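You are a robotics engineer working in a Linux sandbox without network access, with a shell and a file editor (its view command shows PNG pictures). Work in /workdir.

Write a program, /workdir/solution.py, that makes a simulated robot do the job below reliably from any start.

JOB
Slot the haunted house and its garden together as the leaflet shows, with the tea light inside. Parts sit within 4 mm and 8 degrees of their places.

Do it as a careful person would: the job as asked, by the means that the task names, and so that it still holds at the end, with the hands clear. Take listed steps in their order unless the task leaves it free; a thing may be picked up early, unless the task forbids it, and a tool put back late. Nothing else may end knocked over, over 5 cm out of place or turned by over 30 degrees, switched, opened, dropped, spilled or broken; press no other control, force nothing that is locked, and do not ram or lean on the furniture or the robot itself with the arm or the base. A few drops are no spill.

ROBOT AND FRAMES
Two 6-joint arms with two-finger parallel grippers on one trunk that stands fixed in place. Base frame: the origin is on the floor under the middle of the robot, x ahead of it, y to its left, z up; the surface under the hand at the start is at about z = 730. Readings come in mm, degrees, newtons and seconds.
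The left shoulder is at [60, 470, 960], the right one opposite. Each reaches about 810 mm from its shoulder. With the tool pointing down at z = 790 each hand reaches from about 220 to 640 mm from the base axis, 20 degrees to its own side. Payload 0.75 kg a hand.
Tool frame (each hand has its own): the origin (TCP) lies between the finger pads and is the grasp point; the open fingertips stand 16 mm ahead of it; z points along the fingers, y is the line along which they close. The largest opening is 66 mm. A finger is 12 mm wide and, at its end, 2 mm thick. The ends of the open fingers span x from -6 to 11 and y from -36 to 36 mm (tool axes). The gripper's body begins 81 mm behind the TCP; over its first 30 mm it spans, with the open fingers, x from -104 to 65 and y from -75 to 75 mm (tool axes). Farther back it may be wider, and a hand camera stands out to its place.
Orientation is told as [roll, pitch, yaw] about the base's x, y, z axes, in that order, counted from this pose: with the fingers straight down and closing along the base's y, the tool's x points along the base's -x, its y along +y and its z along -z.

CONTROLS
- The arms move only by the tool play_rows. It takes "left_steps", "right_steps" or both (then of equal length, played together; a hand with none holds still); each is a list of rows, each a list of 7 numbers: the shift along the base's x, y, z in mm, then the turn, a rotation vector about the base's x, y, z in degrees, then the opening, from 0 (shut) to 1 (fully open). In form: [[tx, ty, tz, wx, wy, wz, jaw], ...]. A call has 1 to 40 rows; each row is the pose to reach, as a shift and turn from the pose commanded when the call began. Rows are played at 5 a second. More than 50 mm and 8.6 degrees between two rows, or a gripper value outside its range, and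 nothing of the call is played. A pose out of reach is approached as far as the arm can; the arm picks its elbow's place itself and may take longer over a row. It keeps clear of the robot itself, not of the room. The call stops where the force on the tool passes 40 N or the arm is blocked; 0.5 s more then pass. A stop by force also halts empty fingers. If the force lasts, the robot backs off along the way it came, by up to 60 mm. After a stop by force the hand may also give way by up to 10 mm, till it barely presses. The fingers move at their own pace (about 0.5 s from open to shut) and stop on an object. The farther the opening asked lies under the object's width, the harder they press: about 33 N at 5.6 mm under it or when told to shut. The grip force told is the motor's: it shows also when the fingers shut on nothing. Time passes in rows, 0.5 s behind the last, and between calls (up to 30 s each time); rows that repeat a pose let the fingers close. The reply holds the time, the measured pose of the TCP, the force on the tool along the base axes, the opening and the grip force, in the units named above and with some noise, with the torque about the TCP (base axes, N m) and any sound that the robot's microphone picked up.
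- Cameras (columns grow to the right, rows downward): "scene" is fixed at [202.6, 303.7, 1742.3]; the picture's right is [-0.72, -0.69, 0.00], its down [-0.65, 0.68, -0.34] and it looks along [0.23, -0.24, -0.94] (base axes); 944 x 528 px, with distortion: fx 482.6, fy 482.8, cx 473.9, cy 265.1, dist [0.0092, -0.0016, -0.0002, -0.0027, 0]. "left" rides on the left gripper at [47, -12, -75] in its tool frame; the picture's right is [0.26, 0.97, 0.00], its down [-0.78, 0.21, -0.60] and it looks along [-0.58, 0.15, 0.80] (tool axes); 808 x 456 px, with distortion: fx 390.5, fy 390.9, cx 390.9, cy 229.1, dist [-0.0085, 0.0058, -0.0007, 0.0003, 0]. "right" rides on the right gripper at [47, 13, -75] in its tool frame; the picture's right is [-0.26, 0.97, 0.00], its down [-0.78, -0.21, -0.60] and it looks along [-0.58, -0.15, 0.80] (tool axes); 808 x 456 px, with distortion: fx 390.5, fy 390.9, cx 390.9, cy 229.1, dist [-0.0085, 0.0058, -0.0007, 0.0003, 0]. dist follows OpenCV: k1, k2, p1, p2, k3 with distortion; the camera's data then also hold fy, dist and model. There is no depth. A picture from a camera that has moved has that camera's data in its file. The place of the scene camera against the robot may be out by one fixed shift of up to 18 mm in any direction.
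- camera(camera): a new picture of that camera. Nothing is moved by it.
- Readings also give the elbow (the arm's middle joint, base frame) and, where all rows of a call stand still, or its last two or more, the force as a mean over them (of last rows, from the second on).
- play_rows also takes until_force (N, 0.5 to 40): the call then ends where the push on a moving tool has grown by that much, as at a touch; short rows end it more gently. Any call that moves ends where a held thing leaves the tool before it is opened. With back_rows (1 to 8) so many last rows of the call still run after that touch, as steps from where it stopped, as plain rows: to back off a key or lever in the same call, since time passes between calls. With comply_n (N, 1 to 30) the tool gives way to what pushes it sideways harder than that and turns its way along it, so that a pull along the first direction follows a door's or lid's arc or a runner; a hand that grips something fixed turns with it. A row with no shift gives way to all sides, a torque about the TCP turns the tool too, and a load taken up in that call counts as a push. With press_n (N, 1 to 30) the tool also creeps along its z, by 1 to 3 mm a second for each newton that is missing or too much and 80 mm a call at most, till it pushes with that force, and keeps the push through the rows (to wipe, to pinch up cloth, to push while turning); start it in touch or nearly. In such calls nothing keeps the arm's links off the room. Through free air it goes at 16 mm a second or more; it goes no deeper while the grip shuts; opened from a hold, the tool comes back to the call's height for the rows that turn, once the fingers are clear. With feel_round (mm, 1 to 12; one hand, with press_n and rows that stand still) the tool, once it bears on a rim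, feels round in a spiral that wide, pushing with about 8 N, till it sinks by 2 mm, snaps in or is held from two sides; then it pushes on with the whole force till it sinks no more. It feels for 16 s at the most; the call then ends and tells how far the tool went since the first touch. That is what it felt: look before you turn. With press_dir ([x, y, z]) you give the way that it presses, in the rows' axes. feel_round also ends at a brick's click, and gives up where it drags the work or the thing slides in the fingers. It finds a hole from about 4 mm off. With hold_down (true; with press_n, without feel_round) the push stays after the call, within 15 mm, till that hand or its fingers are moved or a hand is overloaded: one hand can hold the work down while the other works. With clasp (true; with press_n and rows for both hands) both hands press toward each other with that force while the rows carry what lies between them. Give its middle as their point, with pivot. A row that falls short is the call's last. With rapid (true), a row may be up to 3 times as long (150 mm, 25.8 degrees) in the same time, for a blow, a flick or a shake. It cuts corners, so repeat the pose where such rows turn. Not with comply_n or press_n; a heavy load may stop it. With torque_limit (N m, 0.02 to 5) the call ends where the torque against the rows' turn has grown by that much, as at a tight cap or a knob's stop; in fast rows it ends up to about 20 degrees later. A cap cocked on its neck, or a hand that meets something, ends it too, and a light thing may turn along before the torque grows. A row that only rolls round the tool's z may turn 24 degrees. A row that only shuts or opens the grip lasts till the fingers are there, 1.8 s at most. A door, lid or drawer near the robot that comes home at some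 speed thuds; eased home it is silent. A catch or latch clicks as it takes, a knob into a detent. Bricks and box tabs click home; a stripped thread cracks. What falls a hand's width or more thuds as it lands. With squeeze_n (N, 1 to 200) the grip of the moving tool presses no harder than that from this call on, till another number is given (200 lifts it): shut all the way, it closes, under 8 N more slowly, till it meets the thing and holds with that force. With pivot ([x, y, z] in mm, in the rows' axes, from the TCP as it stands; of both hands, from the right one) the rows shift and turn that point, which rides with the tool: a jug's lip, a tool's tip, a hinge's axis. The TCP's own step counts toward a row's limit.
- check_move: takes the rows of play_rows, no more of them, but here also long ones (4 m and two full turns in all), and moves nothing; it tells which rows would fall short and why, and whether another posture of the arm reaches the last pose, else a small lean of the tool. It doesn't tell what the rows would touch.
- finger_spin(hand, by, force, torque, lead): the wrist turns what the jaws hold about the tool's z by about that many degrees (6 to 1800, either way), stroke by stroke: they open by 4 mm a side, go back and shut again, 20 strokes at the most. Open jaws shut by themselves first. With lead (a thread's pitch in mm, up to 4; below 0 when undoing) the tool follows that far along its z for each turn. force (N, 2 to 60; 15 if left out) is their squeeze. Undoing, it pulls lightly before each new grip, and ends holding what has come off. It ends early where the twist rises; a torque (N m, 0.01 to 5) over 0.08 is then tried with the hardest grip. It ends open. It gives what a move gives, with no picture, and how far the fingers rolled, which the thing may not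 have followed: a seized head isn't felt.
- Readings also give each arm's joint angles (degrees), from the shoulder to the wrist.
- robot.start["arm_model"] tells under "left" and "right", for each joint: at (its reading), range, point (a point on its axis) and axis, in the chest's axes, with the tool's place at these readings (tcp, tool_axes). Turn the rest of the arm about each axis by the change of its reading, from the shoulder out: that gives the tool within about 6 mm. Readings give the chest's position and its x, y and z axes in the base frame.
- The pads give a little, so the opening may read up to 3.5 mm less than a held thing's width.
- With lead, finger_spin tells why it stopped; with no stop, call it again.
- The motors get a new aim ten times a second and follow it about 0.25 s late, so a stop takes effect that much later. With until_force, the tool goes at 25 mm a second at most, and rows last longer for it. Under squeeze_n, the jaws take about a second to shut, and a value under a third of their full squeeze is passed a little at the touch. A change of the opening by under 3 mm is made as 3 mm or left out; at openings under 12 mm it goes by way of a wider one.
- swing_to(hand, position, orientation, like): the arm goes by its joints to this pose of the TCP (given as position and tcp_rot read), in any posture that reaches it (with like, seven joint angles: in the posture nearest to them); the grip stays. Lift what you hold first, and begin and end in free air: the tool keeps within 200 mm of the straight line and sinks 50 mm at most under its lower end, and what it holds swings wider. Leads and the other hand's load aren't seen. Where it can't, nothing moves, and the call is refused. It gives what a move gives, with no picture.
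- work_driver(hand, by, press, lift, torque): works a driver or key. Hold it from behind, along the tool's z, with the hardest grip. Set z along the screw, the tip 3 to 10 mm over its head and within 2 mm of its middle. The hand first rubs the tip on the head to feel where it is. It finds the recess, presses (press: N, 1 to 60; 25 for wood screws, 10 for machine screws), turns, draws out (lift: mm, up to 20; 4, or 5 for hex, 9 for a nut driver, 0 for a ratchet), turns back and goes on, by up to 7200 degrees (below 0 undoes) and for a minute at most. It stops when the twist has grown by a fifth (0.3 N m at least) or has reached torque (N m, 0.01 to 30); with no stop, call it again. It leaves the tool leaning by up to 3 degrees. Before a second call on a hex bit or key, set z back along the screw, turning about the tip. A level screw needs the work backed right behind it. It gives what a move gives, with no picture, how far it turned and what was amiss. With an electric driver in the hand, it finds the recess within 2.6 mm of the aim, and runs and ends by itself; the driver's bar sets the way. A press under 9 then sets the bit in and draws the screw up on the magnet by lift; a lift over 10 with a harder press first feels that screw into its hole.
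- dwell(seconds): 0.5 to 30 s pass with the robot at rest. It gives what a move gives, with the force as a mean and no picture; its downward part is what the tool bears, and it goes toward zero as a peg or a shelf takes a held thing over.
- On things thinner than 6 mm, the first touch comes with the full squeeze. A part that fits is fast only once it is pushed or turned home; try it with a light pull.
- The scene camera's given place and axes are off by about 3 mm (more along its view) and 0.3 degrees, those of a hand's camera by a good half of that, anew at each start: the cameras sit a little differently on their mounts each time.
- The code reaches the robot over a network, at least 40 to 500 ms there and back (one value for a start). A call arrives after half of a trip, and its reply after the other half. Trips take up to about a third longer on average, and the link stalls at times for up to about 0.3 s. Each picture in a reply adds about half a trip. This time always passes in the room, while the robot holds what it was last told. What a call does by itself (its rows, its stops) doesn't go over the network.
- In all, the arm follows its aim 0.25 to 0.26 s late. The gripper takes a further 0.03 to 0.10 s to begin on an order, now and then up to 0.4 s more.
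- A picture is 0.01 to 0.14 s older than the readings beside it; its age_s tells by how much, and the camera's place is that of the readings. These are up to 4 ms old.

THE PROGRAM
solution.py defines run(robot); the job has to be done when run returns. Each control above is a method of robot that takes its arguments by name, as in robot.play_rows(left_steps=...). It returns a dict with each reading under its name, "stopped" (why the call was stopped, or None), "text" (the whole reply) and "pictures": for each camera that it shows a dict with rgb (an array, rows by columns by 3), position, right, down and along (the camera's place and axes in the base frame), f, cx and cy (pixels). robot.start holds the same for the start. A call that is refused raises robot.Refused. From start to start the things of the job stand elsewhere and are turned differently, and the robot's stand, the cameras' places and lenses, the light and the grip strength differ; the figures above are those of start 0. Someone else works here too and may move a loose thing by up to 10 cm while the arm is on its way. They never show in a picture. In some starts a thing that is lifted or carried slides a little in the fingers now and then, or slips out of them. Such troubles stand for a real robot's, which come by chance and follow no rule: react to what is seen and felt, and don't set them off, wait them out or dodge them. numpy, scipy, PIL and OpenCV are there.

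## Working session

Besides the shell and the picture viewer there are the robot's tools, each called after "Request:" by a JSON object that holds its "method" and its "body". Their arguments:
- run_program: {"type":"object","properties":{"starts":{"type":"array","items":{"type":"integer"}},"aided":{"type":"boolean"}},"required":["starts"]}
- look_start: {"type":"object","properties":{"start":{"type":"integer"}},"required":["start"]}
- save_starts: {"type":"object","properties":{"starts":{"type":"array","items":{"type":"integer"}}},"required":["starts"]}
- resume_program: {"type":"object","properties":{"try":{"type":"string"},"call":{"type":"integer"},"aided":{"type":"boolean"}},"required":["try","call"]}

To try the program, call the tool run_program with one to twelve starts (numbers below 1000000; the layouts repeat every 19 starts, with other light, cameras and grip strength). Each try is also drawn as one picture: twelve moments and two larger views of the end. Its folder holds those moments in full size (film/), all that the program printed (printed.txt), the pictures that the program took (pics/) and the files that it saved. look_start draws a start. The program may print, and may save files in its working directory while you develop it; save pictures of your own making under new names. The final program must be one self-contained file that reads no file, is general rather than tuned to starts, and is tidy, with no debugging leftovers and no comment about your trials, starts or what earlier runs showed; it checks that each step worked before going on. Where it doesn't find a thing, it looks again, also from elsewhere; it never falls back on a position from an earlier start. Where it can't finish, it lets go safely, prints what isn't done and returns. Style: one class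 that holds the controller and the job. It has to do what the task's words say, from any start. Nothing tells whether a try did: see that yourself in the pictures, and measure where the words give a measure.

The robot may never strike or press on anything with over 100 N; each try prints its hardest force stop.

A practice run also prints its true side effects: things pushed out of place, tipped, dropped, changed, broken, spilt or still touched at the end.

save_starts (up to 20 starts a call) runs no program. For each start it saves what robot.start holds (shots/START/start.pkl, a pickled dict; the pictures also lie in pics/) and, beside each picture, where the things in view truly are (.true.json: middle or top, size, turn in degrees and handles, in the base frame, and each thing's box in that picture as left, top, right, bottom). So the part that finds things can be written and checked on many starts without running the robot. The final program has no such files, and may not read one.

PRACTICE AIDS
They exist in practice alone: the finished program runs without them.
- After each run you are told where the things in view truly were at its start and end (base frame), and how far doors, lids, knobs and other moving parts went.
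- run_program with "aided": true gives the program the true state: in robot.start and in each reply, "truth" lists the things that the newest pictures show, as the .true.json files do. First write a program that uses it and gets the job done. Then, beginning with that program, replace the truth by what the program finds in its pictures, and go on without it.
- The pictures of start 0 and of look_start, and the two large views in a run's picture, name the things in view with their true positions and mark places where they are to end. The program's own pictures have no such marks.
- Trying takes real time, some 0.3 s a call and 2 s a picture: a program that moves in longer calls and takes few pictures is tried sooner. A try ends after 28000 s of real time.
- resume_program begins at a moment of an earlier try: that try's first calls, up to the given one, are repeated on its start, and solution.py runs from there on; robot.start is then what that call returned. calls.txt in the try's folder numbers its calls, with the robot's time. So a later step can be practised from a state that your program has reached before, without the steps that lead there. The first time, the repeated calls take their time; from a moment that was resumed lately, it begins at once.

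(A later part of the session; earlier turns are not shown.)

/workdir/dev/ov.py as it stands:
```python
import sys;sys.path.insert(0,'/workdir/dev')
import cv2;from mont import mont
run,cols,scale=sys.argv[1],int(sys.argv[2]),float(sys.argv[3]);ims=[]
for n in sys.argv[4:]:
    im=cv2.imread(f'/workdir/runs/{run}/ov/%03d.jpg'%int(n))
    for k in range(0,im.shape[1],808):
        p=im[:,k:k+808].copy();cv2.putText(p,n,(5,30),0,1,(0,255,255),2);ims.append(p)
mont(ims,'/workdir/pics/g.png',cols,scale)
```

```bash
cd /workdir && cat runs/033_start113/trace.txt | cut -c1-220 | head -70; cat dev/drive.py
```

```text
     0 c0  > get_ready
     5 c2   > find_base
     8 c3    f l 13 miss [-0.   0.1 -1.4] [-0.   -0.01  0.3   0.07 -0.29 -0.08] q [35 26 73 37 67 64] F [5.8, -5.0, 0.1] w 66.0
     8 c4    R base [1] 0.96 [ 476.1 -116.   769.1   -1.6   -1.9  -90.6]
     8 c4   > calibrate
    13 c5    f l 10 miss [0.3 0.9 0.2] [-0.03 -0.21  0.35 -0.07 -0.27 -0.26] q [ 45  35  62  31  47 107] F [-4.9, 4.7, -0.3] w 66.0
    13 c6    R base [2] 0.96 [ 474.4 -113.5  764.4   -1.6   -1.2  -90.6]
    13 c6    M1 ok [2] 1117/0.96 | base 1117/0.96 [-0.  0. -0. -0. -0. -0.]
    29 c9    f l 60 miss [-1.8  0.8 -1.1] [ 0.16 -0.27  0.72 -0.14 -0.06  0.77] q [  72   50   46  -47   75 -107] F [0.9, -1.2, 2.1] w 66.0
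    29 c10    R base [3] 0.96 [ 465.4 -100.6  744.3   -0.1    2.7  -91.7]
    29 c10    M2 ok [3] 1119/0.96 | base 1119/0.96 [-0. -0.  0. -0.  0.  0.]
    33 c11    f l 10 miss [ 1.6 -1.2  1.4] [-0.11  0.51 -1.29  0.48  1.15 -0.56] q [  46   31   73   -3   39 -138] F [5.1, -4.7, -0.8] w 66.0
    33 c12    R base [4] 0.96 [ 481.4 -104.9  753.    -0.1   -0.1  -90.5]
    33 c12    M3 ok [4] 1225/0.96 | base 1225/0.96 [ 0. -0. -0.  0.  0.  0.]
    41 c14    f l 28 miss [ 0.5 -0.3 -1.7] [ 0.09  0.17 -0.1  -0.32 -0.12 -0.16] q [38 53 33 25 93 -8] F [-7.8, 5.8, -1.3] w 66.0
    41 c15    R base [5] 0.97 [ 476.8 -104.4  751.2   -0.5   -0.2  -90.7]
    41 c15    M4 ok [5] 1024/0.97 | base 1024/0.97 [-0. -0.  0.  0.  0. -0.]
    48 c17    f l 23 miss [ 4.2 -1.6 -3.4] [-0.01  4.74 -8.95 -1.39  3.46  2.98] q [ 46  66  13  30  72 104] F [-0.1, 0.2, -0.6] w 66.0
    48 c18    ! calibrate the left camera gets no view
    48 c18  > recover tea light
    48 c18   > let_go left
    48 c18    !BUG Traceback (most recent call last):
  File "/workdir/dev/hook.py", line 36, in g
    try: r=f(s,*a,**k)
           ~^^^^^^^^^^
  File "/workdir/dev/job.py", line 2082, in let_go
    self.glide(arm, world(arm.hand), touching=True)
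    ~~~~~~~~~~^^^^^^^^^^^^^^^^^^^^^^^^^^^^^^^^^^^^^
  File "/workdir/dev/job.py", line 1244, in glide
    size = step_of(inverse(world(arm.hand)) @ pose)
  File "/workdir/dev/job.py", line 58, in step_of
    spin = Rotation.from_matrix(pose[..., :3, :3]).as_rotvec(degrees=True)
           ~~~~~~~~~~~~~~~~~~~~^^^^^^^^^^^^^^^^^^^
  File "scipy/spatial/transform/_rotation.pyx", line 1159, in scipy.spatial.transform._rotation.Rotation.from_matrix
    u, s, vh = gufunc(a, signature=signature)
               ~~~~~~^^^^^^^^^^^^^^^^^^^^^^^^
    raise LinAlgError("SVD did not converge")
numpy.linalg.LinAlgError: SVD did not converge

    48 c18  > recover tea light
    48 c18   > let_go left
    48 c18    !BUG Traceback (most recent call last):
  File "/workdir/dev/hook.py", line 36, in g
    try: r=f(s,*a,**k)
           ~^^^^^^^^^^
  File "/workdir/dev/job.py", line 2082, in let_go
    self.glide(arm, world(arm.hand), touching=True)
    ~~~~~~~~~~^^^^^^^^^^^^^^^^^^^^^^^^^^^^^^^^^^^^^
  File "/workdir/dev/job.py", line 1244, in glide
    size = step_of(inverse(world(arm.hand)) @ pose)
  File "/workdir/dev/job.py", line 58, in step_of
    spin = Rotation.from_matrix(pose[..., :3, :3]).as_rotvec(degrees=True)
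           ~~~~~~~~~~~~~~~~~~~~^^^^^^^^^^^^^^^^^^^
  File "scipy/spatial/transform/_rotation.pyx", line 1159, in scipy.spatial.transform._rotation.Rotation.from_matrix
    u, s, vh = gufunc(a, signature=signature)
               ~~~~~~^^^^^^^^^^^^^^^^^^^^^^^^
    raise LinAlgError("SVD did not converge")
numpy.linalg.LinAlgError: SVD did not converge

    48 c18  > recover tea light
    48 c18   > let_go left
    48 c18    !BUG Traceback (most recent call last):
  File "/workdir/dev/hook.py", line 36, in g
    try: r=f(s,*a,**k)
           ~^^^^^^^^^^
  File "/workdir/dev/job.py", line 2082, in let_go
import hook,job as J,time,json,traceback
def run(robot):
    C=json.load(open('/workdir/dev/conf.json'));hook.KEEP=C.get('keep',False);hook.MAXFAIL=C.get('maxfail',4);hook.DROP=C.get('drop',0)
    if C.get('exp'):
        import importlib;importlib.import_module(C['exp'][0]).install(*C['exp'][1:])
    try:
        if C.get('resume'):
            b=hook.restore(robot,'/workdir/runs/'+C['resume'])
            for a in b.arms: a.angles=[0]*7
            if 'left_position' in robot.start: b.note(robot.start)
            b.get_ready=lambda:True
        else: b=J.HouseBuilder(hook.Tap(robot))
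        b.run()
    except hook.Enough as e: print('FAIL',e)
    hook.snapshot(b,'end')
    print(len(b.set_parts),'set',hook.STATE['clock'],'cpu',round(time.process_time()))
```

```bash
cd /workdir && cat src/b_arm.py; cat runs/033_start113/calls.txt | tail -5 | cut -c1-600
```

```text
# ---------------------------------------------------------------------- arms

MIRROR = {"left": -1, "right": 1}
TOOL_DOWN = np.diag([-1.0, 1.0, -1.0, 1.0])
UPPER_ARM, FOREARM, WRIST_TO_TOOL = np.array([59.55, 0, 300]), 300.0, 199.8
JOINT_LOW = np.array([-100, -90, 24, -165, 14, -168])
JOINT_HIGH = np.array([120, 66, 165, 165, 118, 168])
# (joint that carries it, kg, place in that joint's frame)
MASSES = [(1, 0.8, (39, 0, 195)), (2, 0.75, (0, 0, 165)), (5, 0.75, (-20, 0, 95))]
SAG, LOAD_STICTION = np.array([[0, 0.15, 0.18, 0.4, 0, 0], [0, 0.1, 0.12, 0, 0, 0]])
STICTION = np.array([0.1, 0.15, 0.15, 0.22, 0.3, 0.2])
FULL_OPENING, FINGERTIP = 66.0, 16.0


def shoulder(side):
    return np.array([60.0, -470.0 * MIRROR[side], 960.0])


def joint_axes(side):
    roll = MIRROR[side] * Z
    return roll, Y, Y, roll, Y, roll


def joint_frames(side, joints):
    offsets = shoulder(side), 0 * Z, UPPER_ARM, FOREARM * Z, 0 * Z, 0 * Z
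    frames, pose = [], np.eye(4)
    for offset, axis, angle in zip(offsets, joint_axes(side), np.moveaxis(joints, -1, 0)):
        pose = pose @ shift(offset) @ turn(axis, angle)
        frames.append(pose)
    return frames


def tool_pose(side, joints):
    return joint_frames(side, joints)[-1] @ shift(WRIST_TO_TOOL * Z)


def joints_for(side, poses):
    """The joint angles for tool poses, elbow up; NaN where out of reach."""
    wrist = poses[..., :3, 3] - WRIST_TO_TOOL * poses[..., :3, 2] - shoulder(side)
    span, upper = length(wrist), length(UPPER_ARM)
    crook = np.degrees(np.arctan2(UPPER_ARM[0], UPPER_ARM[2]))
    with np.errstate(invalid="ignore"):
        bend = np.arccos((span ** 2 - upper ** 2 - FOREARM ** 2) / (2 * upper * FOREARM))
        rise = np.arccos((span ** 2 + upper ** 2 - FOREARM ** 2) / (2 * upper * span))
    waist, elbow = heading(wrist), np.degrees(bend) + crook
    lift = angle_between(wrist, Z) - np.degrees(rise) - crook
    rest = turn(Y, -lift - elbow) @ turn(Z, -waist) @ poses
    twist, pitch = heading(rest[..., :3, 2]), angle_between(rest[..., :3, 2], Z)
    roll = heading(rest[..., 2, :2] * (-1, 1))
    sign = MIRROR[side]
    return np.stack([sign * waist, lift, elbow, sign * twist, pitch, sign * roll], axis=-1)


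def joint_room(joints):
    """How far the joints are from their nearest limit; below zero beyond it."""
    room = np.minimum(joints - JOINT_LOW, JOINT_HIGH - joints).min(-1)
    short_of_forearm = 95 + 1.2 * np.maximum(0, 150 - np.abs(joints[..., 5])) - joints[..., 4]
    return np.nan_to_num(np.minimum(room, short_of_forearm), nan=-99.0)


def strain(joints):
    """A cost for postures near the limits or at full stretch; infinite well beyond the limits."""
    room, stretch = joint_room(joints), np.maximum(0, 46 - joints[..., 2]) / 7
    cost = (np.maximum(0, 24 - room) / 14) ** 2 + (np.maximum(0, 5 - room) / 3) ** 2 + stretch ** 2
    return np.where(room > -4, cost, np.inf)


def gravity_loads(side, joints):
    """The torque of the arm's own weight on each joint, in N m."""
    frames = joint_frames(side, joints)
    loads = np.zeros(np.shape(joints))
    for carrier, mass, place in MASSES:
        centre = frames[carrier][..., :3, :] @ (*place, 1)
        for j, axis in enumerate(joint_axes(side)[:carrier + 1]):
            lever, hinge = centre - frames[j][..., :3, 3], frames[j][..., :3, :3] @ axis
            moment = lever[..., 0] * hinge[..., 1] - lever[..., 1] * hinge[..., 0]
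            loads[..., j] += 0.00981 * mass * moment
    return loads


def joint_errors(side, calibration, joints):
    """How far the links stand from the motors' readings: offsets, and flex under load."""
    return calibration[:6] + calibration[6:12] * gravity_loads(side, joints)


def joint_lag(side, joints, ways):
    """How far the soft joints rest from their command after moving the given ways (-1 to 1)."""
    loads = gravity_loads(side, joints)
    return SAG * loads - ways * (STICTION + LOAD_STICTION * np.abs(loads))


def read_pose(reply, side):
    pose = shift(reply[side + "_position"])
    pose[:3, :3] = Rotation.from_euler("xyz", reply[side + "_tcp_rot"], degrees=True).as_matrix()
    return pose @ TOOL_DOWN


def picture_pose(picture):
    return from_axes(picture["right"], picture["down"], picture["along"], picture["position"])


14 40.9 s play_rows
15 41.2 s camera
16 47.3 s play_rows
17 48.2 s swing_to
18 48.4 s camera
```

```bash
cd /workdir && cat runs/033_start112/printed.txt | cut -c1-200; cat dev/tr.sh; grep -n "set_part" runs/033_start112/trace.txt | cut -c1-100
```

```text
At the bat: the bat doesn't go home.
At the black tree: the right arm finds no free way.
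At the brown tree: the brown tree isn't seen over the black tree.
At the brown tree: the brown tree isn't seen over the black tree.
At the brown tree: the brown tree isn't seen over the black tree.
At the brown tree: the brown tree isn't seen over the black tree.
At the brown tree: the brown tree isn't seen over the black tree.
At the brown tree: the brown tree isn't seen over the black tree.
FAIL too many mishaps
10 set 1651.9 cpu 166
#!/bin/bash
# tr.sh RUN from-pattern [to-pattern] : condensed trace
sed 's/  */ /g;s/\[ /[/g;s/ \]/]/g;s/^ [0-9]* //' /workdir/runs/$1/trace.txt | sed -n "/$2/,${3:+/}${3:-\$}${3:+/}p" | grep -v "${HIDE:- f [lr] \|> aim_at\|> inspect\|> let_go\|> grip\|> park\|> work_down\|^ File\| OFF \| grip [lr]}" | cut -c1-${W:-170}
111:   161 c59  > set_part tea light
194:   278 c105  > set_part window wall
238:   338 c129  > set_part door wall
286:   396 c154  > set_part side wall
360:   505 c198  > set_part side wall
430:   606 c239  > set_part roof
485:   664 c267  > set_part bat
792:   926 c367  > set_part tower
837:   986 c390  > set_part cap
975:  1175 c462  > set_part black tree
1043:  1252 c496  > set_part brown tree
```

```bash
cd /workdir && sed -n 975,1100p runs/033_start112/trace.txt | sed 's/  */ /g;s/\[ /[/g;s/ \]/]/g' | cut -c1-230
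```

```text
 1175 c462 > set_part black tree
 1175 c462 > keep_track black tree
 1175 c462 > inspect black tree
 1175 c462 > aim_at right black tree
 1181 c464 f r 21 miss [-0.3 -0.6 -0.1] [-0.02 -0.24 0.47 -0.16 -0.44 -0.13] q [24 35 78 -20 68 48] F [0.1, -0.2, 1.4] w 65.9
 1181 c465 M202 ok [146] 518/0.90 | black tree 249/0.89 [-1.9 -1.6 0.4 -0. 0.7 -0.7] | rack 133/0.99 [2.3 -2.2 0.1 0. 0. 0.1]
 1181 c465 OFF black tree [-189.28 -30.39 -1.41 -0.11 0.51 -28.31]
 1181 c465 > advance black tree black tree
 1181 c465 PLAN black tree right straight 0.5 tcp [2. 0. 45.] dir [0. 0. -1.]
 1181 c465 > grip right black tree 
 1185 c466 NOPATH right [24. 35. 78. -20. 68. 48.] [11. 47. 66. -0. 67. 117.] [('black tree', array([25. , 6.5]))]
 1185 c466 > park left
 1190 c467 f l 22 miss [1.4 0.7 1.4] [-0.11 0.3 -0.57 -0.17 0.49 -0.23] q [26 -11 105 0 86 25] F [3.3, -1.1, 1.1] w 65.5
 1190 c467 NOPATH right [24. 35. 78. -20. 68. 48.] [11. 47. 66. -0. 67. 117.] [('black tree', array([25. , 6.5]))]
 1190 c467 ! grip the right arm finds no free way
 1190 c467 > recover black tree
 1190 c467 > let_go left
 1192 c468 f l 2 miss [-0.3 0.1 -0.] [0.01 -0.06 0.06 -0. -0. 0.01] q [26 -11 106 0 86 25] F [0.2, 0.9, -1.4] w 65.5
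 1194 c469 f l 3 miss [-0.3 -0.1 1.] [0.02 0. -0.19 0.04 0.29 -0.06] q [26 -11 104 0 87 25] F [-0.1, 0.3, -2.3] w 65.5
 1194 c469 > let_go right
 1195 c470 f r 2 miss [0.3 0.1 0.1] [0.02 0.01 -0.02 -0.08 -0.05 0.07] q [24 35 78 -20 68 48] F [-1.8, -0.3, -1.1] w 18.1
 1198 c472 f r 4 miss [-0.2 -0.6 -1.2] [-0.02 0.08 0.11 -0.1 -0.08 0.19] q [24 35 77 -20 69 48] F [0.2, 0.5, -2.8] w 34.0
 1198 c472 > keep_track black tree
 1198 c472 > inspect black tree
 1198 c472 > aim_at right black tree
 1201 c474 f r 7 miss [0.6 -0.4 1.7] [-0.1 0.07 -0.46 0.11 0.46 -0.31] q [20 44 60 -12 83 46] F [-5.7, -2.2, 0.5] w 65.9
 1201 c475 M203 ok [147] 382/0.89 | black tree 252/0.88 [-0.2 0.2 0.1 0.1 0. 0.] | rack 114/0.97 [-0.1 -0.2 0.3 0. 0.1 0.]
 1201 c475 OFF black tree [-189.4 -30.08 -1.29 0.04 0.51 -28.26]
 1201 c475 > advance black tree black tree
 1201 c475 PLAN black tree right straight 0.5 tcp [2. 0. 45.] dir [0. 0. -1.]
 1201 c475 > grip right black tree 
 1205 c476 NOPATH right [20. 44. 60. -12. 83. 46.] [11. 47. 66. -0. 67. 117.] [('black tree', array([25. , 6.5]))]
 1205 c476 > park left
 1207 c477 f l 5 miss [-0.6 -0.3 -0.1] [0.03 -0.14 0.16 0.12 -0.11 0.01] q [26 -11 106 0 85 26] F [1.8, 0.1, 1.8] w 65.5
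 1214 c478 f r 30 miss [0.2 -0.2 -0.6] [-0.08 -0.04 0.21 0.13 -0.34 -0.01] q [11 47 66 0 67 117] F [-0.5, 0.0, 0.9] w 18.1
 1214 c479 M204 ok [148] 174/0.80 | black tree 101/0.70 [1.3 1.2 -0.1 0.5 -0.2 0.5] | rack 26/1.00 [-1.1 0.5 -0.4 -0.1 -0.1 -0.1]
 1218 c480 f r 11 miss [-1.2 -1. -0.4] [-0.03 -0.06 0.19 -0.14 0.14 0.1] q [11 48 66 0 67 116] F [-2.4, -0.7, 2.1] w 18.1
 1219 c481 OFF black tree [188.85 28.95 -2.18 -0.5 -0.17 -27.96]
 1219 c481 > lift right rack
 1226 c482 f r 30 miss [0.2 0.5 -1.3] [0.02 0.3 -0.32 0.06 0.19 -0.1] q [11 46 64 0 71 116] F [0.6, 0.1, -3.0] w 2.2
 1226 c483 M205 ok [149] 127/0.95 | rack 39/1.00 [-0.4 -0.1 0.7 -0.2 0.2 0.1]
 1226 c483 > seat right black tree
 1226 c483 OFF black tree [187.62 28.36 26.64 -0.65 -0.27 -27.81]
 1230 c484 f r 15 miss [-0.5 2.6 1.1] [0.22 -0.04 -0.14 0.13 -0.02 -0.29] q [32 45 66 0 69 109] F [-0.5, 0.5, 0.6] w 2.2
 1230 c484 > aim_at left black tree
 1237 c485 f l 31 miss [-0.2 0.2 -0.8] [0.06 0.1 0.01 -0.22 0.16 0.49] q [72 56 66 -78 34 109] F [-1.8, 4.7, 2.5] w 65.5
 1237 c487 M206 ok [150, 151] 951/0.79 | black tree 73/0.66 117/0.77 [-0.2 -0. 0.7 -0. 0. 0.3] | base 219/0.97 281/0.87 [0.1 -1.8 -1.1 -0.2 -0.1 0.2]
 1237 c487 grip right [0.18 0.49 -0.72 0.04 0.04 -0.27] [0.5 0.5 0.5]
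 1237 c487 OFF black tree [-2.79 0.28 22.79 0.04 0.21 0.53]
 1237 c487 OFF black tree [-2.79 0.28 22.79 0.04 0.21 0.53]
 1237 c487 > peck right
 1243 c488 f r 20 miss [0.6 -1.1 0.6] [-0.11 -0.05 -0.03 -0.07 0.11 -0.02] q [32 47 67 0 67 109] F [-1.1, -0.4, 1.8] w 2.2
 1243 c488 at [1.2 0.3 -3.4 -0. -0.1 -0.1] aim [0. 0. -4. 0. 0. 0.]
 1243 c488 > work_down right black tree
 1246 c489 f r 11 miss [0.7 -0.2 2.8] [-0.02 -0.21 -0.18 -0.11 0.32 0.28] q [32 47 67 0 66 109] F [-0.4, -0.5, 10.2] w 2.2
 1246 c489 at [0.4 0.7 -0.2 0.1 -0.1 -0.2] aim [0. 0. -3. 0. 0. 0.]
 1247 c490 f r 2 miss [-0.2 -0.1 0.3] [0.02 0.02 -0.1 -0.07 0.21 0.05] q [32 47 67 0 66 109] F [-1.2, -0.1, 0.1] w 2.2
 1247 c492 M207 ok [152, 153] 833/0.80 | black tree 64/0.70 90/0.83 [-0.2 -0.2 0.2 -0.3 0.1 0.3] | base 151/0.96 267/0.88 [-0.1 -0.4 -0.1 -0.1 0.1 0.]
 1247 c492 grip right [0.12 0.5 -0.17 0.31 0.06 -0.28] [0.5 0.5 0.5]
 1247 c492 OFF black tree [-0.33 -0.19 0.47 -0.18 -0.19 -0.28]
 1247 c492 OFF black tree [-0.33 -0.19 0.47 -0.18 -0.19 -0.28]
 1247 c492 > let_go right
 1249 c493 f r 2 miss [1.1 -0.5 0.2] [-0.15 0.04 -0.12 0.11 -0.02 -0.21] q [32 47 67 0 66 109] F [-0.3, -1.3, -0.4] w 2.2
 1252 c495 f r 4 miss [1.9 1.3 1.7] [-0.01 0.01 -0.37 0.04 -0.09 0.01] q [32 47 66 0 67 109] F [4.7, 2.8, -1.2] w 19.2
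 1252 c496 M208 ok [154] 683/0.84 | black tree 109/0.87 [-1.3 1.4 0. -0.5 -0.5 -0.2] | base 267/0.88 [-0.9 1.3 -0.4 0.2 -0. 0.]
 1252 c496 OFF black tree [-0.64 -0.17 0.65 -0.89 -0.72 -0.5]
 1252 c496 OFF black tree [-0.64 -0.17 0.65 -0.89 -0.72 -0.5]
 1252 c496 TASK 10 brown tree cpu 137
 1252 c496 > set_part brown tree
 1252 c496 > keep_track brown tree
 1252 c496 > inspect brown tree
 1252 c496 > aim_at right brown tree
 1259 c498 f r 24 miss [0.8 -0.8 1.1] [-0.04 0.05 -0.31 -0.16 0.3 -0.02] q [8 28 89 -10 59 72] F [-0.1, -0.2, 1.4] w 65.9
 1259 c499 M209 ok [155] 369/0.90 | brown tree 225/0.89 [0.9 1.3 -1. -0.7 0.5 -0.2] | rack 92/1.00 [-0.5 1. -1.1 -0.1 -0. 0.1]
 1259 c499 OFF brown tree [-25.59 -290.51 -10.74 -0.35 0.49 61.8]
 1259 c499 > advance brown tree brown tree
 1259 c499 PLAN brown tree right straight 2.4 tcp [29. 0. 60.] dir [-0.34 0. -0.94]
 1259 c499 > grip right brown tree 
 1266 c501 f r 17 miss [0. 0. -0.] [-0. -0.03 0.06 0.05 -0.09 -0.01] q [-14 33 85 22 63 82] F [-0.1, 0.3, 0.7] w 19.2
 1266 c502 M210 ok [156] 207/0.79 | brown tree 68/0.71 [0.8 1. 0.6 0.3 -0.2 0.1] | rack 48/1.00 [-0.9 0.5 0.1 0. -0.2 0.1]
 1269 c503 f r 11 miss [-1. -1.1 -0.3] [-0.16 0.02 0.04 -0.01 0.2 -0.04] q [-12 38 86 24 57 80] F [-0.4, 0.0, 2.2] w 19.2
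 1270 c504 OFF brown tree [26.97 290.31 -10.78 -0.15 -0.48 61.67]
 1270 c504 > lift right rack
 1277 c505 f r 30 miss [-0.8 -0.2 -1.7] [0.03 0.17 -0.01 -0.25 0.06 0.45] q [-12 35 85 22 61 83] F [0.3, -0.4, -2.8] w 2.2
 1277 c506 M211 ok [157] 125/0.82 | rack 35/1.00 [-1.2 -1.3 0.6 0. -0.1 -0.5]
 1277 c506 > seat right brown tree
 1277 c506 OFF brown tree [28.51 289.67 17.26 -0.33 -0.91 61.42]
 1277 c506 > park left
 1284 c507 f l 31 miss [0.4 0.8 0.6] [-0.18 -0.04 -0.07 0.03 0.06 0.] q [26 -11 106 0 85 26] F [0.9, -0.3, 1.6] w 65.5
 1297 c510 f r 55 miss [-0.2 1.4 1.2] [0.19 0. -0.22 -0.15 0.16 0.14] q [36 21 89 -10 52 -152] F [0.0, 0.3, 1.8] w 2.2
 1297 c510 OFF brown tree [-0.33 -1.45 116.26 0.06 0.12 0.09]
 1297 c510 > aim_at left brown tree
 1303 c511 f l 24 miss [-0.4 0. 0.7] [0.11 -0.08 0.1 -0.54 0.11 0.61] q [66 36 77 -51 28 50] F [-1.7, 4.6, 0.6] w 65.5
 1303 c511 OFF brown tree [0.15 -1.08 114.88 0.15 -0.09 0.05]
 1303 c513 M212 ok [158, 159] 1005/0.88 | brown tree 60/0.83 171/0.85 [2.7 -0.1 -1.3 -0. -3.4 0.2] | black tree 85/0.85 214/0.90 [1.7 0.2 -0.3 -1.4 0.4 0.2] | base 93/0.93 12/0.92 [0.9 -0.3 0.5 -0.1 0.1 -0.1]
 1303 c513 grip right [0.5 0.5 0.22 0.12 -3.4 -0.21] [0.5 0.5 0.5 0.5]
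 1303 c513 OFF brown tree [2.59 -3.52 113.07 0.19 -3.38 0.41]
 1303 c513 OFF brown tree [2.59 -3.52 113.07 0.19 -3.38 0.41]
 1303 c513 OFF brown tree [2.59 -3.52 113.07 0.19 -3.38 0.41]
 1306 c514 f r 4 miss [0.2 0.1 0.2] [-0.08 0.09 -0.22 0.29 0.23 -0.35] q [36 22 89 -11 50 -151] F [-0.4, 0.2, 0.8] w 2.2
 1306 c514 at [-4.6 -0.8 106.1 0.3 -2.4 -0.2] aim [-4.5 -0.6 106. 0.4 -2.2 -0.3]
 1306 c514 > work_down right brown tree
 1309 c515 f r 11 miss [-1.3 1.9 -0.] [0.17 -0.01 0. 0.3 -0.03 -0.06] q [37 23 90 -11 48 -150] F [-0.5, -0.5, 1.7] w 2.2
 1309 c515 at [-3.2 -3.1 95. 0.1 -2.3 -0.1] aim [-4.1 -0.6 95. 0.4 -2.2 -0.3]
 1312 c516 f r 11 miss [-0.5 0.3 -0.8] [-0.05 0.04 0.04 0.4 -0.05 -0.18] q [36 24 91 -12 46 -149] F [0.4, 1.2, 2.3] w 2.2
 1312 c516 at [-3. -1.2 83.1 0.1 -2.4 -0.3] aim [-3.7 -0.5 84. 0.4 -2.2 -0.3]
 1315 c517 f r 11 miss [-1.2 1.1 0.] [0.12 -0.18 0.32 0.15 -0.36 0.3] q [37 25 93 -12 44 -148] F [-0.8, -0.4, 1.4] w 2.2
 1315 c517 at [-2.4 -2. 72.2 0. -2.1 -0.4] aim [-3.2 -0.4 72.1 0.4 -2.2 -0.3]
 1318 c518 f r 11 miss [0.7 0.4 0.5] [-0.19 -0.06 0.03 0.61 -0.33 -0.57] q [36 26 93 -12 42 -149] F [0.1, 1.1, 0.7] w 2.2
 1318 c518 at [-3.6 -1.1 61.7 -0.1 -2.1 -0.1] aim [-2.8 -0.4 61.2 0.4 -2.2 -0.3]
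 1321 c519 f r 11 miss [0.3 2.2 2.6] [0.1 -0.2 -0.15 0.29 -0.12 0.04] q [37 26 94 -13 41 -148] F [-1.2, -1.8, 5.7] w 2.2
 1321 c519 at [-3.5 -2.8 53.5 -0.1 -1.9 -0.3] aim [-2.4 -0.3 50.8 0.4 -2.2 -0.3]
 1324 c520 f r 11 miss [2.9 2.9 10.3] [0.07 -0.89 -0.4 -0.03 -0.04 -0.02] q [37 26 94 -14 40 -147] F [-2.4, -1.9, 13.8] w 2.2
 1324 c520 at [-6.8 -3. 53.4 -0.1 -1. -0.1] aim [-2.1 -0.2 42.6 0.4 -2.2 -0.3]
 1325 c521 f r 2 miss [1. -0.2 0.5] [-0.14 -0.05 0.04 0.18 -0.3 -0.28] q [36 26 94 -13 40 -147] F [1.2, 0.9, 4.4] w 2.2
 1325 c521 OFF brown tree [-7.96 -2.87 53.98 -0.32 -0.78 -0.04]
 1325 c523 M213 ok [160, 161] 684/0.74 | brown tree 61/0.82 119/0.94 [2.7 0.8 -0.7 0.8 -2.8 -0.2] | black tree 12/0.09 150/0.80 [-3.4 0.2 2.1 0.2 -1. 0.2] | base 62/0.90 10/0.77 [-0.5 0.2 0.1 -0.4 -0.4 0.]
 1325 c523 grip right [0.11 0.5 -0.44 -0.8 -2.78 -0.17] [0.5 0.5 0.5 0.5]
 1325 c523 OFF brown tree [-4.69 -2.87 52.9 0.13 -3.16 -0.39]
 1325 c523 OFF brown tree [-4.69 -2.87 52.9 0.13 -3.16 -0.39]
 1325 c523 OFF brown tree [-4.69 -2.87 52.9 0.13 -3.16 -0.39]
 1325 c523 OFF brown tree [-4.69 -2.87 52.9 0.13 -3.16 -0.39]
 1325 c523 > wiggle right brown tree
 1334 c524 f r 37 miss [0.3 0.8 -0.8] [0.04 0.13 -0. -0.04 -0.27 0.23] q [38 26 96 -17 37 -144] F [-1.3, -0.6, -1.1] w 2.2
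 1334 c524 at [-2.4 -4.5 49.8 0.8 -1.5 -0.1] aim [-1.8 -3.7 50.6 1. -1.6 -0.]
 1334 c524 > work_down right brown tree
```

```bash
cd /workdir && sed -n 1100,1175p runs/033_start112/trace.txt | sed 's/  */ /g;s/\[ /[/g;s/ \]/]/g' | grep -v " OFF " | cut -c1-250
```

```text
 1334 c524 > work_down right brown tree
 1337 c525 f r 11 miss [0.9 4.2 7.1] [0.39 -0.54 -0.38 -0.36 0.11 0.14] q [38 26 96 -18 36 -143] F [-2.6, -0.4, 10.6] w 2.2
 1337 c525 at [-4.2 -7.6 48. 0.9 -0.7 0.4] aim [-1.5 -3.4 40.5 1. -1.5 -0.]
 1339 c526 f r 2 miss [-0.7 0.7 0.3] [0.17 -0.07 0.08 -0.3 -0.01 0.31] q [38 26 96 -18 36 -143] F [0.7, 0.6, -1.1] w 2.2
 1339 c528 M214 ok [162, 163] 670/0.77 | brown tree 44/0.88 128/0.93 [0.6 0.3 -0.6 0.4 -0.9 0.3] | black tree 52/0.34 113/0.78 [1.6 -0.3 -1. -0.4 1. 0.5] | base 61/0.85 10/0.71 [0.3 -0.2 -0.1 0.1 0.4 0.]
 1339 c528 grip right [0.15 0.49 0.36 -0.28 -0.92 -0.44] [0.5 0.5 0.5 0.5]
 1343 c529 f r 14 miss [0.8 -1.3 -0.2] [-0.19 0. 0.03 0.08 -0.03 -0.14] q [37 21 93 -13 45 -149] F [-0.2, 0.3, 1.6] w 2.2
 1343 c529 at [-4.6 -0.7 107.1 0.4 -2.1 0.3] aim [-4.2 -2.3 107.4 0.4 -2.1 0.4]
 1343 c529 > work_down right brown tree
 1346 c530 f r 11 miss [-0.5 1.5 -0.3] [0.18 -0.04 0.21 -0.14 -0.46 0.33] q [37 21 94 -14 43 -148] F [1.1, 0.5, 1.1] w 2.2
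 1346 c530 at [-4. -4. 97.3 0.2 -1.8 0.5] aim [-3.8 -2.2 97.5 0.4 -2.1 0.4]
 1349 c531 f r 11 miss [-0.5 -0.4 -0.1] [-0.04 -0.11 0.19 0.1 -0.11 0.2] q [37 22 95 -14 41 -147] F [0.2, 0.6, 1.4] w 2.2
 1349 c531 at [-2.9 -1.9 87.6 0.2 -2.1 0.2] aim [-3.5 -2.1 87.7 0.4 -2.1 0.4]
 1352 c532 f r 11 miss [-0.9 1. -0.1] [0.07 -0.2 0.44 0.14 -0.65 0.06] q [37 23 96 -15 39 -147] F [0.9, -0.3, 1.9] w 2.2
 1352 c532 at [-2.7 -3.7 77.9 0. -1.8 0.5] aim [-3.1 -2.1 77.9 0.4 -2.1 0.4]
 1355 c533 f r 11 miss [0.8 -0.6 0.1] [-0.11 0.01 -0.02 0.01 -0.09 0.31] q [37 24 96 -15 38 -146] F [0.3, 0.3, 1.2] w 2.2
 1355 c533 at [-3.5 -1.3 68.5 0.2 -2. 0.1] aim [-2.8 -2. 68.3 0.4 -2.1 0.4]
 1358 c534 f r 11 miss [-1.3 1.3 -0.3] [0.15 -0.1 0.26 0.14 -0.32 0.17] q [37 24 97 -16 37 -145] F [1.0, 0.2, 1.3] w 2.2
 1358 c534 at [-1.5 -3.8 58.6 0.1 -2. 0.4] aim [-2.4 -1.9 58.9 0.4 -2.1 0.4]
 1361 c535 f r 11 miss [-0.2 0.2 -0.4] [-0.09 -0.02 0.11 0.45 -0.23 -0.34] q [37 25 97 -16 35 -145] F [0.1, 0.2, 0.5] w 2.2
 1361 c535 at [-1.8 -2.4 48.7 0.1 -2.1 0.5] aim [-2.1 -1.9 49. 0.4 -2.1 0.4]
 1364 c536 f r 11 miss [-0.9 1.8 0.5] [0.09 -0.14 0.17 0.46 -0.39 -0.45] q [37 26 98 -17 33 -144] F [2.1, -0.2, 2.0] w 2.2
 1364 c536 at [-1.2 -4.2 39.6 0. -1.8 0.7] aim [-1.6 -1.7 39. 0.3 -2. 0.4]
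 1368 c537 f r 11 miss [-0. -0.1 -0.4] [0.04 0.03 0.07 -0.28 -0.1 0.16] q [37 27 99 -19 32 -142] F [0.3, -0.2, 1.1] w 2.2
 1368 c537 at [-1. -1.1 29.2 0.4 -1.4 0.4] aim [-1. -1.2 29.6 0.3 -1.5 0.3]
 1370 c538 f r 11 miss [-0.5 6. 5.] [0.65 -0.35 -0.33 -0.37 0.07 0.28] q [38 28 100 -21 29 -139] F [-1.7, -0.1, 7.9] w 2.2
 1370 c538 at [-1.9 -7.1 24.3 0.1 -0.3 0.8] aim [-0.4 -0.8 18.9 0.2 -1. 0.2]
 1374 c539 f r 11 miss [-0.8 8.6 8.8] [0.76 -0.76 -0.43 0.39 0.07 -0.93] q [38 28 100 -21 28 -140] F [-2.7, 0.1, 14.8] w 2.6
 1374 c539 at [-2.3 -10.1 23. -0.2 0.2 1.5] aim [-0.3 -0.5 13.7 0.1 -0.7 0.1]
 1375 c540 f r 2 miss [0.5 -0.4 0.9] [-0.07 -0.16 0.2 -0.22 -0.33 -0.05] q [38 28 101 -21 28 -140] F [-1.2, -0.3, 5.0] w 2.6
 1375 c542 M215 BAD [164, 165] 489/0.64 | brown tree 45/0.88 123/0.95 [0. -0. 0. 0. -0. -0.] | black tree 26/0.16 25/0.25 [0. -0. 0. 0. -0. -0.] | base 45/0.90 9/0.82 [-0. 0. -0. 0. 0. -0.]
 1375 c542 > aim_at left brown tree
 1380 c543 f l 15 miss [-1. -0.9 0.5] [0.11 0.04 -0.2 0.28 0.13 -0.17] q [71 47 72 -57 35 75] F [-2.1, 3.6, 1.0] w 65.5
 1380 c545 M216 BAD [166, 167] 1050/0.69 | brown tree 45/0.94 119/0.92 [0. -0. 0. -0. 0. 0.] | black tree 20/0.12 38/0.27 [0. -0. 0. 0. -0. -0.] | base 47/0.87 218/0.76 [-0. 0. -0. 0. 0. -0.]
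 1380 c545 > aim_at left brown tree
 1384 c546 f l 6 miss [-0.4 -0.6 0.1] [-0.01 0.03 -0.24 0.84 -0.01 -0.95] q [71 45 77 -64 31 83] F [2.4, -5.3, -2.7] w 65.5
 1384 c548 M217 BAD [168, 169] 1059/0.69 | brown tree 44/0.94 118/0.92 [0. 0. 0. -0. -0. -0.] | black tree 25/0.14 30/0.25 [0. -0. 0. 0. -0. -0.] | base 48/0.86 250/0.77 [-0. 0. -0. 0. 0. -0.]
 1384 c548 > aim_at left brown tree
 1395 c550 f l 44 miss [0.7 2.1 0.4] [-0.23 -0.3 0.57 0.38 -0.03 -0.59] q [34 61 34 45 53 -170] F [-7.1, 5.2, 1.1] w 65.5
 1395 c550 ! seat the brown tree isn't seen over the black tree
 1395 c550 > recover brown tree
 1395 c550 > let_go left
 1397 c551 f l 2 miss [-0.9 -0.2 -2.3] [0.06 -0.06 0.51 0.18 -0.23 -0.44] q [34 60 34 45 53 -170] F [7.3, -4.9, -0.4] w 65.5
 1399 c553 f l 3 miss [0.8 -0.1 2.8] [-0.02 -0.26 0.16 0.16 -0.3 -0.94] q [34 60 34 44 53 -171] F [6.0, -4.3, -0.8] w 65.5
 1407 c554 f r 37 miss [-0.7 -0.9 -2.4] [-0.05 0.2 0.02 0.14 0.28 0.27] q [38 18 94 -14 44 -148] F [0.4, -0.5, -2.3] w 2.2
 1408 c555 > find_in_hand right
 1408 c555 > aim_at left brown tree
 1412 c557 f l 11 miss [-0.9 0. -3.8] [0.1 0.01 0.53 -0.13 -0.27 -0.36] q [42 46 46 31 46 -118] F [2.1, -1.4, -0.1] w 65.5
 1412 c558 M218 ok [170] 160/0.82 | brown tree 160/0.82 [1.8 -0.7 -0.3 0. -1.3 -1.2]
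 1412 c558 > keep_track base
 1412 c558 > inspect base
 1412 c558 > aim_at left base
 1418 c559 f l 24 miss [0.8 -0.3 -2.2] [0.05 0.4 -0.41 -0.33 0.02 0.57] q [33 38 83 51 60 -55] F [1.3, 0.1, 1.3] w 65.5
 1418 c560 M219 ok [171] 1012/0.91 | base 599/0.97 [-0. 2.3 0.5 0.4 -0.1 0.1]
 1418 c560 > advance brown tree brown tree
 1418 c560 PLAN brown tree right straight 4.5 tcp [30. 1. 59.] dir [-0.48 -0.01 -0.88]
 1418 c560 > seat right brown tree
 1421 c561 f r 5 miss [0.2 -0.2 0.5] [-0.07 -0. -0.14 0.22 0.19 -0.01] q [37 18 97 -16 40 -147] F [0.6, 0.6, 1.2] w 2.2
 1421 c561 > aim_at left brown tree
 1427 c562 f l 22 miss [-0.6 0.9 -1.] [0.09 0.06 -0.07 -0.16 0.56 0.31] q [61 34 69 -23 39 1] F [0.9, -0.4, 1.7] w 65.5
 1427 c564 M220 BAD [172, 173] 828/0.59 | brown tree 73/0.86 165/0.88 [0. 0. 0. -0. 0. -0.] | black tree 7/0.05 25/0.10 [0. -0. 0. -0. 0. -0.] | base 70/0.67 123/0.91 [0. -0. 0. -0. 0. 0.]
 1427 c564 > aim_at left brown tree
 1430 c565 f l 5 miss [0. 1.1 -1.8] [-0.09 -0.09 0.48 0.07 -0.37 -0.24] q [60 34 71 -19 36 4] F [3.2, -6.5, 0.4] w 65.5
 1430 c567 M221 BAD [174, 175] 772/0.58 | brown tree 76/0.89 164/0.88 [0. -0. 0. 0. 0. 0.] | black tree 8/0.05 24/0.09 [0. -0. 0. -0. 0. -0.] | base 71/0.68 78/0.94 [0. -0. 0. -0. 0. 0.]
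 1430 c567 > aim_at left brown tree
 1434 c568 f l 7 miss [0. 0.8 -1.6] [0.07 0.09 0.06 -0.55 0.23 0.52] q [61 33 75 -21 30 19] F [2.4, -5.5, 0.0] w 65.5
```

```bash
cd /workdir && python3 dev/ov.py 033_start112 2 0.9 212 213 214 215
```

```text
(no output)
```

View /workdir/pics/g.png

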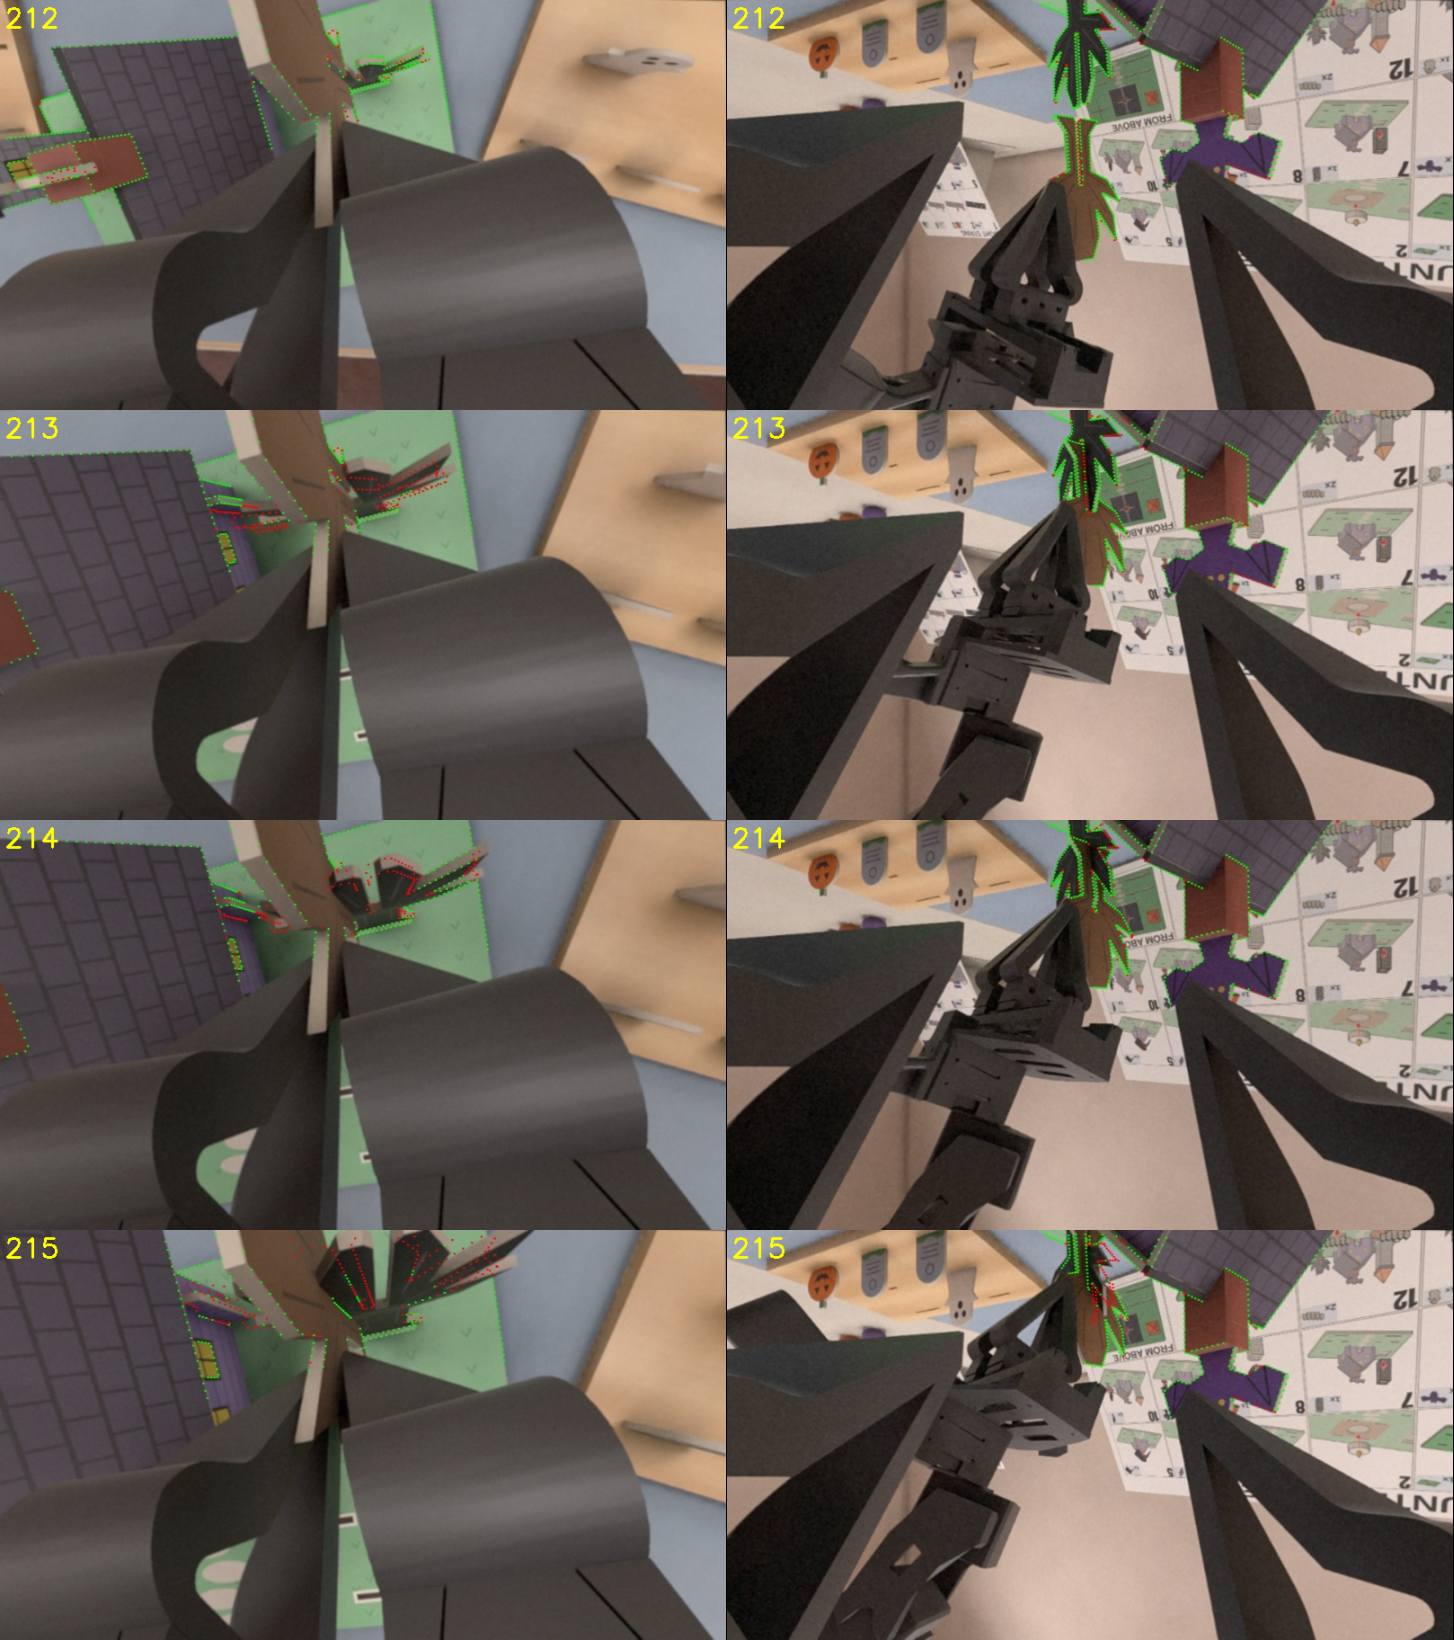

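```bash
cd /workdir && python3 dev/ov.py 033_start112 2 0.9 216 217 219 220 && sed -n '/^LEAFLET/,/^def /p' src/e_space.py | head -60; grep -n "tree" src/c_shapes.py src/e_space.py
```

```text
LEAFLET = [
    step("tea light", "base", at(-15, 38, -4), 4),
    step("window wall", "base", at(-15, 72, 0), TAB),
    step("door wall", "base", at(-15, 4, 0), TAB),
    step("side wall", "base", at(-57, 38, 0, 90), 62, hug=2 * X),
    step("side wall", "base", at(27, 38, 0, 90), 62, hug=-2 * X),
    step("roof", "base", at(-15, 38, 55.5), 12, slides=True),
    step("bat", "roof", at(0, 0, 84.4), TAB, slides=True),
    step("tower", "base", at(-116, 50, -10), 10),
    step("cap", "tower", at(0, 0, 114), 9),
    step("black tree", "base", at(98, 52, 0), TAB),
    step("brown tree", "base", at(98, 52, 0, 90), 102, guide="black tree"),
    step("gravestone", "base", at(56, -38, 0), TAB),
    step("gravestone", "base", at(116, -38, 0), TAB),
    step("pumpkin", "base", at(-62, -38, 0), TAB),
    step("ghost", "base", at(-118, -38, 0), TAB),
    step("fence", "base", at(-95, -82, 0), TAB),
    step("fence", "base", at(84, -82, 0), TAB),
]


src/c_shapes.py:199:        "black tree": card(tab(14) + boughs + [(u, 102 - v) for u, v in slit(54)[::-1]], BLACK),
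src/c_shapes.py:200:        "brown tree": card(slit(48) + boughs, BROWN),
src/e_space.py:262:    step("black tree", "base", at(98, 52, 0), TAB),
src/e_space.py:263:    step("brown tree", "base", at(98, 52, 0, 90), 102, guide="black tree"),
```

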